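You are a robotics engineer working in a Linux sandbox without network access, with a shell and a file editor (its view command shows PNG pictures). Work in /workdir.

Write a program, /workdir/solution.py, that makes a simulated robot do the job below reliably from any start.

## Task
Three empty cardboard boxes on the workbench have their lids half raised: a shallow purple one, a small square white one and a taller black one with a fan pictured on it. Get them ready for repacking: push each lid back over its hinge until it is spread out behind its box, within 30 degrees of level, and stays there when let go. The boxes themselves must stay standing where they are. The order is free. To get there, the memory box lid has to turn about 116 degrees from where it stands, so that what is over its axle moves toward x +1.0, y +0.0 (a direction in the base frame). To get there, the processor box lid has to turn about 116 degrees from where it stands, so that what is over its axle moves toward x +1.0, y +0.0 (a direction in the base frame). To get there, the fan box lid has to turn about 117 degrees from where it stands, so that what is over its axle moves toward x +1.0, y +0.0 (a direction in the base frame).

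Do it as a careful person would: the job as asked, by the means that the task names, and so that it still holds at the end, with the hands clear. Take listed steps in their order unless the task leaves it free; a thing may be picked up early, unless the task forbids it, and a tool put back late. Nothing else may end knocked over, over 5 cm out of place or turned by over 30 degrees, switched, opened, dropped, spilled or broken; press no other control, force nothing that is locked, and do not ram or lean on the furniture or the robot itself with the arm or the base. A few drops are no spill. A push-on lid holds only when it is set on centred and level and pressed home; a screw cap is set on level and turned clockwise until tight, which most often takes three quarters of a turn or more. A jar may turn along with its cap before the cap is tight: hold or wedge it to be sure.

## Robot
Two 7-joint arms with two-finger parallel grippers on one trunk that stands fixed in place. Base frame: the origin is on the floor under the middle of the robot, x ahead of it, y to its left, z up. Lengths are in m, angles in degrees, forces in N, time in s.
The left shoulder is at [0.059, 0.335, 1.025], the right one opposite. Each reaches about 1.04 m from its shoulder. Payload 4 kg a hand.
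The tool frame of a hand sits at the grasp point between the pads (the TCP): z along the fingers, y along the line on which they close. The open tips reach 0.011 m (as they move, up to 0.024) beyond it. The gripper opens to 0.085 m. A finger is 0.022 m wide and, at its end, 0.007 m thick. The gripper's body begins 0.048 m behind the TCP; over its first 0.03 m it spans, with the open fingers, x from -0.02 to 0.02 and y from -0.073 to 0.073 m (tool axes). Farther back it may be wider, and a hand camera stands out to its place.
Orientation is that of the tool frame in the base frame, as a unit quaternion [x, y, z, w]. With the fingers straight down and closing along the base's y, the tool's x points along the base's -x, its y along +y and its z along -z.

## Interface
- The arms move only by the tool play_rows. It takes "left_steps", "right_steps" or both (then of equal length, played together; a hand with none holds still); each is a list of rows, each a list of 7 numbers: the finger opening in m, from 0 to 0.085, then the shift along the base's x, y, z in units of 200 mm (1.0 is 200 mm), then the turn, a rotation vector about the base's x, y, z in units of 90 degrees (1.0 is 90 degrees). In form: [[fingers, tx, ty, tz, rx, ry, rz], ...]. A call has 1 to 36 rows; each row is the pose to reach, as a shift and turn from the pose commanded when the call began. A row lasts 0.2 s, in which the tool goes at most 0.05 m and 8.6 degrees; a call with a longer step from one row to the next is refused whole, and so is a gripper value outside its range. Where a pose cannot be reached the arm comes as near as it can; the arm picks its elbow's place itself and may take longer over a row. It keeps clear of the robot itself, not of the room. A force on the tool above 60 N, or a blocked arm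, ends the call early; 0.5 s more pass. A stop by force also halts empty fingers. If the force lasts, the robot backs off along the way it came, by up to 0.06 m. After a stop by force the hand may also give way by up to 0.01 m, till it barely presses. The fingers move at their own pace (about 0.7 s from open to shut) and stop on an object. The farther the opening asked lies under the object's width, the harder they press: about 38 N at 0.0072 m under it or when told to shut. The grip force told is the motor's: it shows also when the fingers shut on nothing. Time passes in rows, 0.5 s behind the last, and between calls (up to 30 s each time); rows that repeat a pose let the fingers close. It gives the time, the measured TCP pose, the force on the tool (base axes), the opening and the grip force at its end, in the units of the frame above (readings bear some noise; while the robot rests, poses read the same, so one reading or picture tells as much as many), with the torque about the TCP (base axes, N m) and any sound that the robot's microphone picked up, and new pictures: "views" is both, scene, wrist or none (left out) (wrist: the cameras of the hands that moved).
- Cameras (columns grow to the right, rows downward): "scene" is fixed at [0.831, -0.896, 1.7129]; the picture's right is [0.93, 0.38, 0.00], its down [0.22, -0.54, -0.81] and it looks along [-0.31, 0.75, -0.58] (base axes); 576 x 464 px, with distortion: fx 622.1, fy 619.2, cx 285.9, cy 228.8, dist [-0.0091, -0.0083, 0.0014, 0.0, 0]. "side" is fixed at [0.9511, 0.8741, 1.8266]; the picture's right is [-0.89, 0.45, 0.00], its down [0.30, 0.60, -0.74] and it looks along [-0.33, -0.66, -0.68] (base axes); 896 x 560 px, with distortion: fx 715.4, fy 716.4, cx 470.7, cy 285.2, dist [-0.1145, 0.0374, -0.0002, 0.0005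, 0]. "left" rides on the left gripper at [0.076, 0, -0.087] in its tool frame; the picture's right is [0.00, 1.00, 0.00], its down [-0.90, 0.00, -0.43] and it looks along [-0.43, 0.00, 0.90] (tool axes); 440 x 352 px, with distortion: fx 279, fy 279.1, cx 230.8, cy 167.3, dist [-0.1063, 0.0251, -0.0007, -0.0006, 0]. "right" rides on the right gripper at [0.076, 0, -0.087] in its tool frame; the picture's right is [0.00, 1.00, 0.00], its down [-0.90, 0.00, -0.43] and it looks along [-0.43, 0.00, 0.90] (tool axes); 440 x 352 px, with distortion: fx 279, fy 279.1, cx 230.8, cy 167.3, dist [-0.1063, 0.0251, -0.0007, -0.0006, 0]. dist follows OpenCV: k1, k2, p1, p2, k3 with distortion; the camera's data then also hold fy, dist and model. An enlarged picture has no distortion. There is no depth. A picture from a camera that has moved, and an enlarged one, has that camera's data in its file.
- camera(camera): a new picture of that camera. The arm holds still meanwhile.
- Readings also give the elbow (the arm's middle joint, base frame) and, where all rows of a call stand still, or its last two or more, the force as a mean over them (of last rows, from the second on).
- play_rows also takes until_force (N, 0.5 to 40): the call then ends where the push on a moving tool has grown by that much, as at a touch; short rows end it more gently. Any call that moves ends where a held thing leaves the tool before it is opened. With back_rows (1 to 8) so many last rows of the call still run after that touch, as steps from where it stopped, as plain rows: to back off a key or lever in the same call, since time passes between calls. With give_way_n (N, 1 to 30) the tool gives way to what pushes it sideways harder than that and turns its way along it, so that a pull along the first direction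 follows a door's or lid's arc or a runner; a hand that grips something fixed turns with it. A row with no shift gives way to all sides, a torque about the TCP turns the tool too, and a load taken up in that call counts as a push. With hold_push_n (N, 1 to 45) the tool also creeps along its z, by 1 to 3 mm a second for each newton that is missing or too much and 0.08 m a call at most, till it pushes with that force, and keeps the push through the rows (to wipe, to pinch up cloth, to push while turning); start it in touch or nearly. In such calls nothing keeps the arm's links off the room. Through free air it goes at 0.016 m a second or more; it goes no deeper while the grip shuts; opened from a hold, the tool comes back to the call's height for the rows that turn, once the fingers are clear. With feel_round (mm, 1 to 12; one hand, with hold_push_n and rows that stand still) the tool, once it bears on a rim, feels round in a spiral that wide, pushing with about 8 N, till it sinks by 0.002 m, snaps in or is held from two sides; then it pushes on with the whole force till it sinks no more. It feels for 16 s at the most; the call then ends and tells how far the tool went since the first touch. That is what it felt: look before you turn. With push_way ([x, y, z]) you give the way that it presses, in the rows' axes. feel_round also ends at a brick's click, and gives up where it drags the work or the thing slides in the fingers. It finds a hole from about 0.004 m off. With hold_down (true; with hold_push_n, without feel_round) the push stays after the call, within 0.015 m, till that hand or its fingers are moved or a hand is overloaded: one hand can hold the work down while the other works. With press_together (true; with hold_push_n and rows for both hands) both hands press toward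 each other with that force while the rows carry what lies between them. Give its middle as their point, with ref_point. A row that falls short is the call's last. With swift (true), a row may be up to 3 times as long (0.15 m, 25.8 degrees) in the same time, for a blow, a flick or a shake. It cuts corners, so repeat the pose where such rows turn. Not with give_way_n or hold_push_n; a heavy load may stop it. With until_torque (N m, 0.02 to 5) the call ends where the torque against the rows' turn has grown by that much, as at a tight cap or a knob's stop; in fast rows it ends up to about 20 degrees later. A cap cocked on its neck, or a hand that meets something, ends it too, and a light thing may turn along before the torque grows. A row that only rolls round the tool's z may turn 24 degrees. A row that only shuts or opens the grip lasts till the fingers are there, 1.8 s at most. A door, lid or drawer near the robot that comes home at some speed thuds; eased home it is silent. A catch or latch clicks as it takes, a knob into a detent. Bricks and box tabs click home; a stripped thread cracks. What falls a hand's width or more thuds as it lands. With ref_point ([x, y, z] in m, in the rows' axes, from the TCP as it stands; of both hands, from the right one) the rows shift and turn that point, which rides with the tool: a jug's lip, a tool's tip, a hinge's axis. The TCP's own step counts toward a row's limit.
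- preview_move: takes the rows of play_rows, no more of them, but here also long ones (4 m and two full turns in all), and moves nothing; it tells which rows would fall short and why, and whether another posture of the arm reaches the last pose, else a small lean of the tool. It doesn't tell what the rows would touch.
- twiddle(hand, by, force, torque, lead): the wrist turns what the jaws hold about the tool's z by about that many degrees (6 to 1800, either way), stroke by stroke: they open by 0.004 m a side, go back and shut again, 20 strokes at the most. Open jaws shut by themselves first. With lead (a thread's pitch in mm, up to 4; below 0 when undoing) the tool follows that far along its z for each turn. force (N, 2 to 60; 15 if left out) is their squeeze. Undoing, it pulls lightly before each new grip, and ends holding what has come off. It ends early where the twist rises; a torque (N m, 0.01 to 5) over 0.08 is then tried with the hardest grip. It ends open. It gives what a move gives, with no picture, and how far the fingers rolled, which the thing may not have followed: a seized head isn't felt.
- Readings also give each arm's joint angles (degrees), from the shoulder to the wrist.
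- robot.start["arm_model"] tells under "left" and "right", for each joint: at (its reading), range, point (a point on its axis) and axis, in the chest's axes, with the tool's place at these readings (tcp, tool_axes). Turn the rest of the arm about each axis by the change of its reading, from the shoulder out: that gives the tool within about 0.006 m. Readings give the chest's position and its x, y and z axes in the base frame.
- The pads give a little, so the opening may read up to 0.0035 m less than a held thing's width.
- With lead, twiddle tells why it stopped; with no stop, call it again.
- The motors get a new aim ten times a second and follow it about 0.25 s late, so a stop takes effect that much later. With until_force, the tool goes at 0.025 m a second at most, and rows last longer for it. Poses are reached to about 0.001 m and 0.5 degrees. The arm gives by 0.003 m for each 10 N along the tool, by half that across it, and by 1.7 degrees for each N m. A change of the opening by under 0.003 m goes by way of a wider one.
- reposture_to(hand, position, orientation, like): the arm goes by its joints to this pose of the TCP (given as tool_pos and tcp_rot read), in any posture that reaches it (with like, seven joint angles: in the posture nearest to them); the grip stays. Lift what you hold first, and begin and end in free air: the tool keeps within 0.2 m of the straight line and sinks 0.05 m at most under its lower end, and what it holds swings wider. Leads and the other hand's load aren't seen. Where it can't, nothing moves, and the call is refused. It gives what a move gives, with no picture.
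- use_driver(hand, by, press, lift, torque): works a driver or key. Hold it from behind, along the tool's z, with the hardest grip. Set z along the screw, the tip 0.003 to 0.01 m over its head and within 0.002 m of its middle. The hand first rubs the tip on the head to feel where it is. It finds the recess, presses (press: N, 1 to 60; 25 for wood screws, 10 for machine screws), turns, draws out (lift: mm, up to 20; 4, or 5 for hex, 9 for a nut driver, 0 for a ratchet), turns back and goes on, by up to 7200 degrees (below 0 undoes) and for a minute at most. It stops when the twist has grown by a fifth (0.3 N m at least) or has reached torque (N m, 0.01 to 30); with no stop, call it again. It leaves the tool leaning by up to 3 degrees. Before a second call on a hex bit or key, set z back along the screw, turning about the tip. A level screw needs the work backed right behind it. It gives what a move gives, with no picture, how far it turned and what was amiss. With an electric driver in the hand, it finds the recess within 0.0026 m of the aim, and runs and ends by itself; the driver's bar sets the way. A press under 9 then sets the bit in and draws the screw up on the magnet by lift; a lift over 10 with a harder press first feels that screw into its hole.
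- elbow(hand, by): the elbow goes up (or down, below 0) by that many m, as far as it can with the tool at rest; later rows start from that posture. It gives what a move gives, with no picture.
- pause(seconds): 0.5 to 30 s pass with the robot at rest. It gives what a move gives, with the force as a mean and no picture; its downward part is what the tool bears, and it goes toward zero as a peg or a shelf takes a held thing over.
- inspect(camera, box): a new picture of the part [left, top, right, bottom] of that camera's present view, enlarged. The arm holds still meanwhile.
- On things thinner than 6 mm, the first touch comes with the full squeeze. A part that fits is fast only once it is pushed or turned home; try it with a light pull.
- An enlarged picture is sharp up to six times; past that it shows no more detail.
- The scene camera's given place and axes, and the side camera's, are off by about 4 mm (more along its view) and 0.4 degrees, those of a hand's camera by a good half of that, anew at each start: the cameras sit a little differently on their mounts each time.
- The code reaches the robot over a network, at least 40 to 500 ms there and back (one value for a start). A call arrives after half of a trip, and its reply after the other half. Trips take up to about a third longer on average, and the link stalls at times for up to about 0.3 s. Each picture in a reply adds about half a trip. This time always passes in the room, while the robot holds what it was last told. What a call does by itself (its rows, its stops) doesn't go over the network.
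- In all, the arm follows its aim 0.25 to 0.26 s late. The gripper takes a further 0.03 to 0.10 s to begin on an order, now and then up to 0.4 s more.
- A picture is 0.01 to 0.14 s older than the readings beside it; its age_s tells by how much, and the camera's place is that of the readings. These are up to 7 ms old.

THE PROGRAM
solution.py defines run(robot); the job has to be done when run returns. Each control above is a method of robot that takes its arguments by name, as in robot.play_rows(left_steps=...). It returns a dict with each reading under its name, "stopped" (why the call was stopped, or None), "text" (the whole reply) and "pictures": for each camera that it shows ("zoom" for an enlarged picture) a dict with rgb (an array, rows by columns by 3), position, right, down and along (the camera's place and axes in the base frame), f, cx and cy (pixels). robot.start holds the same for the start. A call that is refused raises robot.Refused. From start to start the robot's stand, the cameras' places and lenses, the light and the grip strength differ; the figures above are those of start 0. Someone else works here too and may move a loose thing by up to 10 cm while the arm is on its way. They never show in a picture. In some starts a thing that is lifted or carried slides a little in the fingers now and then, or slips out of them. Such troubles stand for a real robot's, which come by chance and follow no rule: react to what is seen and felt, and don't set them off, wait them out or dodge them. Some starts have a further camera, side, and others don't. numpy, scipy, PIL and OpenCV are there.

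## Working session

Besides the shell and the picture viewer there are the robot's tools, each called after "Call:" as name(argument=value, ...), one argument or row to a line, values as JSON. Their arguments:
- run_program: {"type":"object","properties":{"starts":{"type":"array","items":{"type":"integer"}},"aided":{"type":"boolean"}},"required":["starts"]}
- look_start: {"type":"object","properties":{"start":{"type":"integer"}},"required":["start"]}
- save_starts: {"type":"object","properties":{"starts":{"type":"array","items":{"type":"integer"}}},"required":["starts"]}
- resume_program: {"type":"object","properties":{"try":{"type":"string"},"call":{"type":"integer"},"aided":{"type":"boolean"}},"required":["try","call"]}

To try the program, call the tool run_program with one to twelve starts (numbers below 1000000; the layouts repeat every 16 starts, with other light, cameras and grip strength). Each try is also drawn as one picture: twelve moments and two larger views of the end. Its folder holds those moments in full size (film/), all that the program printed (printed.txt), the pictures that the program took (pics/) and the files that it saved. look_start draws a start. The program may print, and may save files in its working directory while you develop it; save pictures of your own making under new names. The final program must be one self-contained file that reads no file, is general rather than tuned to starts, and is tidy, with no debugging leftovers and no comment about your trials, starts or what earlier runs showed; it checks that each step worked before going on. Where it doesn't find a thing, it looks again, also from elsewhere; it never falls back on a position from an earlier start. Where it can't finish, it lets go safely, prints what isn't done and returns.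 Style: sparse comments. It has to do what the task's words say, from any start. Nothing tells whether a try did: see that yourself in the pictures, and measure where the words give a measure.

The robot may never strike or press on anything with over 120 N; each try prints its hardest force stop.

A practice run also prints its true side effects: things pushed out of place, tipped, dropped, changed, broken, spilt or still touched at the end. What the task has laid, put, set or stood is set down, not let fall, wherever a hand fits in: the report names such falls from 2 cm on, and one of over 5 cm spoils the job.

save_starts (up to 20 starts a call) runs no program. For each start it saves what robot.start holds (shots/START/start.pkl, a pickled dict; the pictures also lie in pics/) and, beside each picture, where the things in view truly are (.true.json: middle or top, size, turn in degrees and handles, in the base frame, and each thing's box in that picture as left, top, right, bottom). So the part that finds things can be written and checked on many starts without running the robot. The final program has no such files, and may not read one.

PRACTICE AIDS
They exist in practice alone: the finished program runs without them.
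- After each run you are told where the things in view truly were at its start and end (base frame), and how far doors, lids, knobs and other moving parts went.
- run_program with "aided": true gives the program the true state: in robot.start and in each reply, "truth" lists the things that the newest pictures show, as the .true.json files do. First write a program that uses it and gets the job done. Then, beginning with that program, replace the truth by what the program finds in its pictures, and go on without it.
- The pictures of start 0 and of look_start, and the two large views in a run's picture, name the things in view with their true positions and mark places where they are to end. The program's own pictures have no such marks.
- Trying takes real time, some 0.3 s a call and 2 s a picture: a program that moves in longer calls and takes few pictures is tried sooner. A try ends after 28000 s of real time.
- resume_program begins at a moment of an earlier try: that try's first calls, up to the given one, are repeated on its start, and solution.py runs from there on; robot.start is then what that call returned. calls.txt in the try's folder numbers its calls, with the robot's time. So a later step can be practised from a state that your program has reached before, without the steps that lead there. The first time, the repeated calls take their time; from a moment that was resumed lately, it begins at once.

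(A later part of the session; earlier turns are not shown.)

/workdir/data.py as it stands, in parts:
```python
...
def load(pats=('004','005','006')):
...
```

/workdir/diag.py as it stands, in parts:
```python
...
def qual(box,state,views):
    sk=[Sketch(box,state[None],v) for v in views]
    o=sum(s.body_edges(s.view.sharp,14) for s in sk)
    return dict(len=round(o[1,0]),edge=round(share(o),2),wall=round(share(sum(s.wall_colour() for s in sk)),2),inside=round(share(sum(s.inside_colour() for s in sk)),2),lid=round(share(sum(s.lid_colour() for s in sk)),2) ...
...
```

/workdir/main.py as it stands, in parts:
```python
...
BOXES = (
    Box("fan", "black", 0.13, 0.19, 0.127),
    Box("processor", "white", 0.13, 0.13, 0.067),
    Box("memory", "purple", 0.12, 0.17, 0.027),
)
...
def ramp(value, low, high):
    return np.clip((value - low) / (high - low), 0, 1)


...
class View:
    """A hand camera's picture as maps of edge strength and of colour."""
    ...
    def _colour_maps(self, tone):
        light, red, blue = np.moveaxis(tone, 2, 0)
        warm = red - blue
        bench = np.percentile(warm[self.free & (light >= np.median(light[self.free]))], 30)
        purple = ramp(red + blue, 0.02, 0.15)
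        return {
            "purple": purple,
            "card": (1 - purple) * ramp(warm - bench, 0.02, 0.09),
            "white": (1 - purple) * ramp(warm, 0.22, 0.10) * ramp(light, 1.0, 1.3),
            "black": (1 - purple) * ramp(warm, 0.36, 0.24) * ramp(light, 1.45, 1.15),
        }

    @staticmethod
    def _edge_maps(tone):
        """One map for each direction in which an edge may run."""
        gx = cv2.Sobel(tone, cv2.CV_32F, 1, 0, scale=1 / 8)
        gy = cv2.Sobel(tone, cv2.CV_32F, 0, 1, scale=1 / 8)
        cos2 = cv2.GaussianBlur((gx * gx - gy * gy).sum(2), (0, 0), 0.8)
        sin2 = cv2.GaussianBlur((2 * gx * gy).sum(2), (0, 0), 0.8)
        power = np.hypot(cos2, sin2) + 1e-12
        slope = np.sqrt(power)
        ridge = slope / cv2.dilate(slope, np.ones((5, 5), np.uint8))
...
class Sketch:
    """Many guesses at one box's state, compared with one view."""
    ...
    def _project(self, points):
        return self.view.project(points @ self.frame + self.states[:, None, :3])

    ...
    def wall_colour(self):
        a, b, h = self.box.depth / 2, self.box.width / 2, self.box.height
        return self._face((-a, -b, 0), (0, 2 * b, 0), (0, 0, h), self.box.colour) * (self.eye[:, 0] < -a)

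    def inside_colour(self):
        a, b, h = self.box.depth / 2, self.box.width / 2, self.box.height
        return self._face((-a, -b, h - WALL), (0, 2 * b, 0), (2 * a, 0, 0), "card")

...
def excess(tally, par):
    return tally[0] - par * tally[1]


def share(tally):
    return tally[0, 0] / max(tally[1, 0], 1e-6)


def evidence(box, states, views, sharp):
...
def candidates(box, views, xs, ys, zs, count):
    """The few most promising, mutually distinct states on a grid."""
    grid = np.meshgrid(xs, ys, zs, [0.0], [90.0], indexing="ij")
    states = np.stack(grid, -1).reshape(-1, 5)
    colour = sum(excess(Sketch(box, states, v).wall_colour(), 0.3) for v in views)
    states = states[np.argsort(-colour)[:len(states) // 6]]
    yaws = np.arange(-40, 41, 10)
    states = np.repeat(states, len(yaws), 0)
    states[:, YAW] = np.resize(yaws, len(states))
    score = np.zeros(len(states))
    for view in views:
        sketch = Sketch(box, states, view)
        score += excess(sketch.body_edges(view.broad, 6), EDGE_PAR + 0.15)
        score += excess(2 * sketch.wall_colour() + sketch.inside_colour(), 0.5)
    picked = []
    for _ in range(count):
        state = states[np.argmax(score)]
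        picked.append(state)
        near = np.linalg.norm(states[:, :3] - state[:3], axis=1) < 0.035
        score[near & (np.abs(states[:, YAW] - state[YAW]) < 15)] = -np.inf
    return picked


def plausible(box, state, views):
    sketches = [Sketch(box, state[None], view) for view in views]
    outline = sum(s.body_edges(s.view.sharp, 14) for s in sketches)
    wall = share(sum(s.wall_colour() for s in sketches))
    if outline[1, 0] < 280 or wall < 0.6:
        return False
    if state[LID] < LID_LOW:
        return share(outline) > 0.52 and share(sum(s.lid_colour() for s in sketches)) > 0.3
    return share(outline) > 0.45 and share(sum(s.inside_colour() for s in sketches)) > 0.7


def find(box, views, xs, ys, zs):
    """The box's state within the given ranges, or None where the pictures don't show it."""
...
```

```bash
cd /workdir && cp main.py main_v1.py && python3 - <<'EOF'
s=open('main.py').read()
old=s[s.index("        warm = red - blue\n"):s.index("    @staticmethod\n    def _edge_maps")]
new='''        warm, violet = red - blue, red + blue
        bench = self.free & (light >= np.median(light[self.free]))
        shade = np.median(light[bench]) - light
        purple = ramp(violet - np.median(violet[bench]), 0.06, 0.16)
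        return {
            "purple": purple,
            "card": (1 - purple) * ramp(warm - np.percentile(warm[bench], 30), 0.02, 0.09),
            "white": (1 - purple) * ramp(warm, 0.27, 0.15) * ramp(shade, 0.85, 0.55),
            "black": (1 - purple) * ramp(warm, 0.36, 0.24) * ramp(shade, 0.25, 0.5),
        }

'''
s=s.replace(old,new)
open('main.py','w').write(s)
EOF
cat > ev2.py <<'EOF'
import sys,time,os
os.environ['OMP_NUM_THREADS']='1';os.environ['OPENBLAS_NUM_THREADS']='1'
from diag import *
import pickle
from multiprocessing import Pool
np.set_printoptions(precision=2,suppress=True,linewidth=200)
E=pickle.load(open('E.pkl','rb'))
def job(i):
    e=E[i]; views=[View(p) for p in e['pictures'].values()]; out=[]
    rng=np.random.default_rng(i)
    def rec(tag,b,t,s): out.append((e['run'],tag,b.name,t,s,np.array(list(qual(b,s,views).values())),evidence(b,s[None],views,True)[0],i))
    for b in BOXES:
        wide=e['tag'] in('survey','end')
        if not wide and not e['tag'].startswith(b.name): continue
        t=e['T'][b.name]
        if wide: s=find(b,views,np.arange(.36,.86,.015)+rng.uniform(0,.015),np.arange(-.6,.6,.015)+rng.uniform(0,.015),np.arange(.69,.88,.03)+rng.uniform(-.015,.015) if e['tag']=='survey' else [.78])
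        else:
            o=rng.uniform(-.07,.07,2); g=np.arange(-.13,.131,.01)
            s=find(b,views,t[0]+o[0]+g,t[1]+o[1]+g,[.78+rng.normal()*.003])
        rec(e['tag'],b,t,s)
        if wide and i%2==0:
            ys=np.arange(-.6,.6,.015); ys=ys[np.abs(ys-t[1])>.1]
            s=find(b,views,np.arange(.36,.86,.015),ys,[.78])
            if abs(s[1]-t[1])>.04: rec('neg',b,t,s)
        if not wide and i%2==0:
            an=rng.uniform(0,6.28); g=np.arange(-.03,.031,.01); o=.1*np.array([np.cos(an),np.sin(an)])
            s=find(b,views,t[0]+o[0]+g,t[1]+o[1]+g,[.78])
            if np.linalg.norm(s[:2]-t[:2])>.02: rec('negc',b,t,s)
    return out
if __name__=='__main__':
    n=int(sys.argv[1]); idx=[i for i in range(len(E)) if i%n==0 or not E[i]['run'].startswith(('004','005','006'))]
    R=sum(Pool(2).map(job,idx,1),[])
    pickle.dump(R,open('ev2.pkl','wb'))
    G={};N=[]
    for run,tag,n,t,s,q,sc,i in R:
        d=(s-t)*[1000,1000,1000,1,1]
        bad=np.abs(d[:3]).max()>14 or abs(d[3])>3 or abs(d[4])>8
        if tag.startswith('neg'): N.append((q[1],tag,n,d.round(0),s[4].round(),round(sc),q))
        elif bad: print('BAD',i,run,tag,n,t[4],d.round(0),round(sc),q)
        elif t[4]>25: G.setdefault((n,tag.split()[-1]),[]).append(np.r_[d,q,sc])
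    for k,v in sorted(G.items()):
        v=np.array(v); print(k,len(v),'max',np.abs(v[:,:5]).max(0),'minq',v[:,5:].min(0))
    for x in sorted(N,key=lambda x:-x[0])[:22]: print(*x[1:])
EOF
nproc; time timeout 570 python3 ev2.py 3
```

```text
2
BAD 72 005_start15 processor look processor -0.0 [-2.  0.  2.  1. 45.] 125 [495.     0.56   1.     0.     0.96]
BAD 75 005_start15 processor after processor -0.0 [-0. -5.  1. -0. 45.] 136 [493.     0.58   0.98   0.     0.91]
BAD 93 006_start10 processor oddafter processor 170.0 [ -52.    1.    4.   -1. -108.] 172 [643.     0.48   1.     0.5    0.92]
BAD 242 008_start17 survey fan 54.0 [ 2.  1. -1.  1. 20.] 313 [590.     0.68   0.94   1.     0.33]
('fan', 'after') 4 max [3.47 2.82 4.61 0.4  2.36] minq [519.     0.65   0.92   1.     1.   357.47]
('fan', 'end') 5 max [3.93 3.06 0.   0.42 1.67] minq [673.     0.59   0.98   1.     1.   390.51]
('fan', 'look') 6 max [5.47 3.85 3.86 0.35 2.59] minq [509.     0.6    0.89   1.     1.   370.24]
('fan', 'mid') 3 max [2.14 4.83 5.96 0.73 4.61] minq [638.     0.69   0.91   1.     1.   441.69]
('fan', 'odd') 3 max [1.8  5.87 3.25 0.18 0.73] minq [531.     0.61   0.71   1.     1.   260.04]
('fan', 'oddafter') 3 max [5.92 1.48 1.45 0.17 1.11] minq [414.     0.62   0.91   1.     0.96 328.74]
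('fan', 'pre') 5 max [8.66 2.74 7.1  0.39 1.85] minq [726.     0.63   0.76   1.     1.   547.82]
('fan', 'survey') 12 max [ 7.16  6.28 11.06  1.38  2.23] minq [511.     0.59   0.94   1.     1.   316.78]
('memory', 'after') 4 max [5.99 6.1  4.97 0.74 6.  ] minq [529.     0.62   1.     1.     1.   267.9 ]
('memory', 'end') 5 max [4.37 7.89 0.   0.46 1.51] minq [823.     0.62   0.92   1.     1.   446.56]
('memory', 'look') 4 max [3.45 4.2  2.02 1.04 0.65] minq [535.     0.63   1.     1.     1.   355.11]
('memory', 'mid') 3 max [0.85 5.28 4.06 0.63 3.22] minq [539.     0.7    1.     1.     1.   323.51]
('memory', 'odd') 3 max [1.69 5.16 2.68 1.2  2.56] minq [534.     0.63   0.87   0.84   0.6  268.99]
('memory', 'oddafter') 3 max [3.45 3.23 2.65 0.39 2.19] minq [500.     0.61   0.97   0.87   0.98 258.38]
('memory', 'pre') 5 max [5.54 1.59 4.98 0.45 2.18] minq [602.     0.55   1.     1.     1.   388.46]
('memory', 'survey') 13 max [5.26 5.6  9.02 0.83 2.73] minq [530.     0.59   0.45   0.65   0.7  342.88]
('processor', 'after') 4 max [4.54 3.21 7.66 0.79 5.79] minq [482.     0.61   0.96   1.     1.   266.16]
('processor', 'end') 5 max [5.24 5.63 0.   0.5  1.19] minq [369.     0.64   0.97   1.     1.   243.13]
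('processor', 'look') 5 max [3.34 3.31 5.06 0.57 1.41] minq [485.     0.58   0.94   1.     1.   304.17]
('processor', 'mid') 3 max [5.47 3.34 1.47 0.25 4.3 ] minq [491.     0.59   0.98   1.     1.   267.48]
('processor', 'odd') 3 max [3.31 3.68 6.04 1.18 1.12] minq [483.     0.61   0.98   1.     0.93 268.78]
('processor', 'oddafter') 2 max [3.16 2.73 1.96 0.82 1.56] minq [457.     0.62   0.99   1.     1.   275.55]
('processor', 'pre') 5 max [4.18 2.56 2.89 0.37 1.14] minq [605.     0.65   0.86   1.     1.   411.42]
('processor', 'survey') 13 max [ 5.52  3.62 12.62  1.28  5.6 ] minq [356.     0.57   0.65   0.96   0.09 227.36]
negc fan [-133.   12.   -0.   -0.  -44.] 9.0 165 [252.     0.9    0.     0.     0.83]
negc fan [-129.   12.    0.    0. -124.] 46.0 121 [157.     0.88   0.     0.     0.69]
neg fan [-231. -164.   -0.  -11.   -5.] 80.0 79 [136.     0.83   0.     0.     0.97]
neg memory [-225. -232.    0.   -1.   26.] 80.0 64 [102.     0.78   0.     0.     0.  ]
neg memory [-222. -185.   -0.   -3.  -86.] 84.0 67 [97.    0.76  0.    0.    0.13]
negc processor [-127.   28.    0.   -0.  -44.] 9.0 107 [160.     0.74   0.     0.     0.97]
negc memory [-123.   -6.    0.    0.  125.] 180.0 204 [173.     0.72   0.     0.     0.88]
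neg fan [ 364.  222.   -0.   -1. -170.] 0.0 131 [196.    0.7   1.    0.    0. ]
negc memory [-130.    3.   -0.    0.  118.] 172.0 147 [251.     0.59   0.     0.01   1.  ]
neg memory [-229. -610.   -0.    2.  -93.] 77.0 20 [69.    0.59  0.    0.    0.  ]
neg memory [-234. -641.    0.   -1.  -90.] 80.0 21 [74.    0.59  0.    0.    0.  ]
negc memory [-138.  -76.   -0.   -0.  120.] 174.0 106 [256.     0.56   0.     0.36   0.75]
negc fan [ 132.    1.   -0.   -0. -128.] 42.0 79 [428.     0.56   0.     1.     0.87]
neg memory [-245.  330.   -0.    1.   19.] 74.0 104 [177.     0.55   0.     0.07   0.78]
neg fan [ 365.  216.   -0.   -2. -167.] 3.0 104 [236.     0.54   1.     0.     0.  ]
neg memory [-186.  241.    0.    0. -117.] 53.0 62 [108.     0.53   0.     0.96   0.  ]
negc memory [124.   1.  -0.   0. -52.] 3.0 3 [239.     0.53   0.     0.     0.  ]
negc memory [-132.   -6.    0.   -0.    8.] 178.0 112 [236.     0.53   0.     0.     1.  ]
negc memory [-134.  -71.   -0.    0.  121.] 175.0 118 [287.     0.52   0.     0.53   0.85]
negc processor [134.   2.  -0.  -1. -48.] 6.0 2 [308.     0.51   0.     1.     0.  ]
neg fan [-98. 517.  -0.   1.  14.] 68.0 105 [666.     0.48   0.     0.64   0.33]
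neg memory [-44. 315.   0. -14. -95.] 75.0 96 [427.     0.48   0.     0.86   0.76]
real	8m55.078s
user	10m58.950s
sys	0m13.342s
```

```bash
cd /workdir && cat > show2.py <<'EOF'
from diag import *
import pickle
def draw(im,v,b,s,col):
    k=Sketch(b,np.array([s]),v); a,w,h=b.depth/2,b.width/2,b.height
    rim=k.hinge+k.along[0]*b.depth
    for loop in ([(-a,-w,h),(-a,w,h),(a,w,h),(a,-w,h),(-a,-w,h),(-a,-w,0),(-a,w,0),(-a,w,h)],[(a,-w,h),rim-[0,w,0],rim+[0,w,0],(a,w,h)]):
        cv2.polylines(im,[(k._project(np.array([loop],float))[0]).round().astype(np.int32)],False,col,1)
if __name__=='__main__':
  E=pickle.load(open('E.pkl','rb')); R=pickle.load(open('ev2.pkl','rb')); cols=[]
  for i in map(int,sys.argv[1:]):
    for p in E[i]['pictures'].values():
        im=np.ascontiguousarray(p['rgb']).copy(); v=View(p); c=v.colours
        for r in R:
            if r[-1]==i and not r[1].startswith('neg'): draw(im,v,[b for b in BOXES if b.name==r[2]][0],r[4],(255,0,0))
        cols.append(np.vstack([im,(np.dstack([c['card'],c['white'],c['purple']])*255*v.free[...,None]).astype(np.uint8)]))
  cv2.imwrite('z.png',np.hstack(cols)[...,::-1])
EOF
python3 show2.py 93 242; python3 -c "
import pickle
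for r in pickle.load(open('ev2.pkl','rb')):
    if r[1]=='survey' and (r[5][2]<.7 or r[5][3]<.8): print(r[-1],r[0],r[2],r[5])
"
```

```text
242 008_start17 memory [6.63e+02 7.00e-01 5.80e-01 6.50e-01 8.60e-01]
245 008_start17 processor [434.     0.58   0.65   1.     1.  ]
246 008_start17 memory [673.     0.72   0.69   1.     1.  ]
247 008_start17 processor [475.     0.57   0.69   1.     1.  ]
250 008_start16 memory [5.3e+02 7.2e-01 4.5e-01 1.0e+00 1.0e+00]
```

View /workdir/z.png

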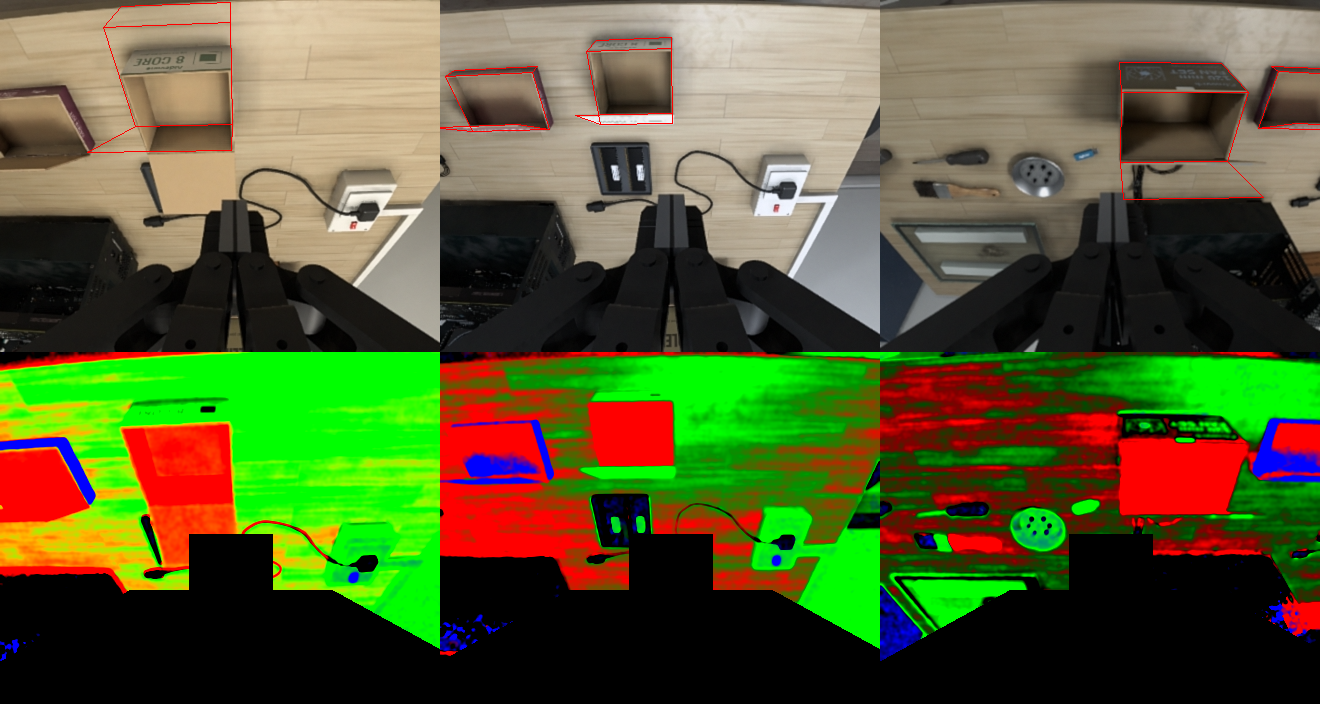

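```bash
cd /workdir && python3 - <<'EOF'
s=open('main.py').read()
s=s.replace('''    colour = sum(excess(Sketch(box, states, v).wall_colour(), 0.3) for v in views)
''','''    sketches = [Sketch(box, states, view) for view in views]
    colour = sum(excess(s.wall_colour() + s.inside_colour(), 0.5) for s in sketches)
''')
s=s.replace("wall < 0.6:","wall < 0.3:").replace("share(outline) > 0.45 and share(sum(s.inside_colour() for s in sketches)) > 0.7","share(outline) > 0.48 and share(sum(s.inside_colour() for s in sketches)) > 0.55")
s=s.replace('ramp(warm, 0.27, 0.15)','ramp(warm, 0.26, 0.13)')
open('main.py','w').write(s)
EOF
grep -n "def plausible" -A12 main.py; cp main.py solution.py
```

```text
282:def plausible(box, state, views):
283-    sketches = [Sketch(box, state[None], view) for view in views]
284-    outline = sum(s.body_edges(s.view.sharp, 14) for s in sketches)
285-    wall = share(sum(s.wall_colour() for s in sketches))
286-    if outline[1, 0] < 280 or wall < 0.3:
287-        return False
288-    if state[LID] < LID_LOW:
289-        return share(outline) > 0.52 and share(sum(s.lid_colour() for s in sketches)) > 0.3
290-    return share(outline) > 0.48 and share(sum(s.inside_colour() for s in sketches)) > 0.55
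291-
292-
293-def find(box, views, xs, ys, zs):
294-    """The box's state within the given ranges, or None where the pictures don't show it."""
```

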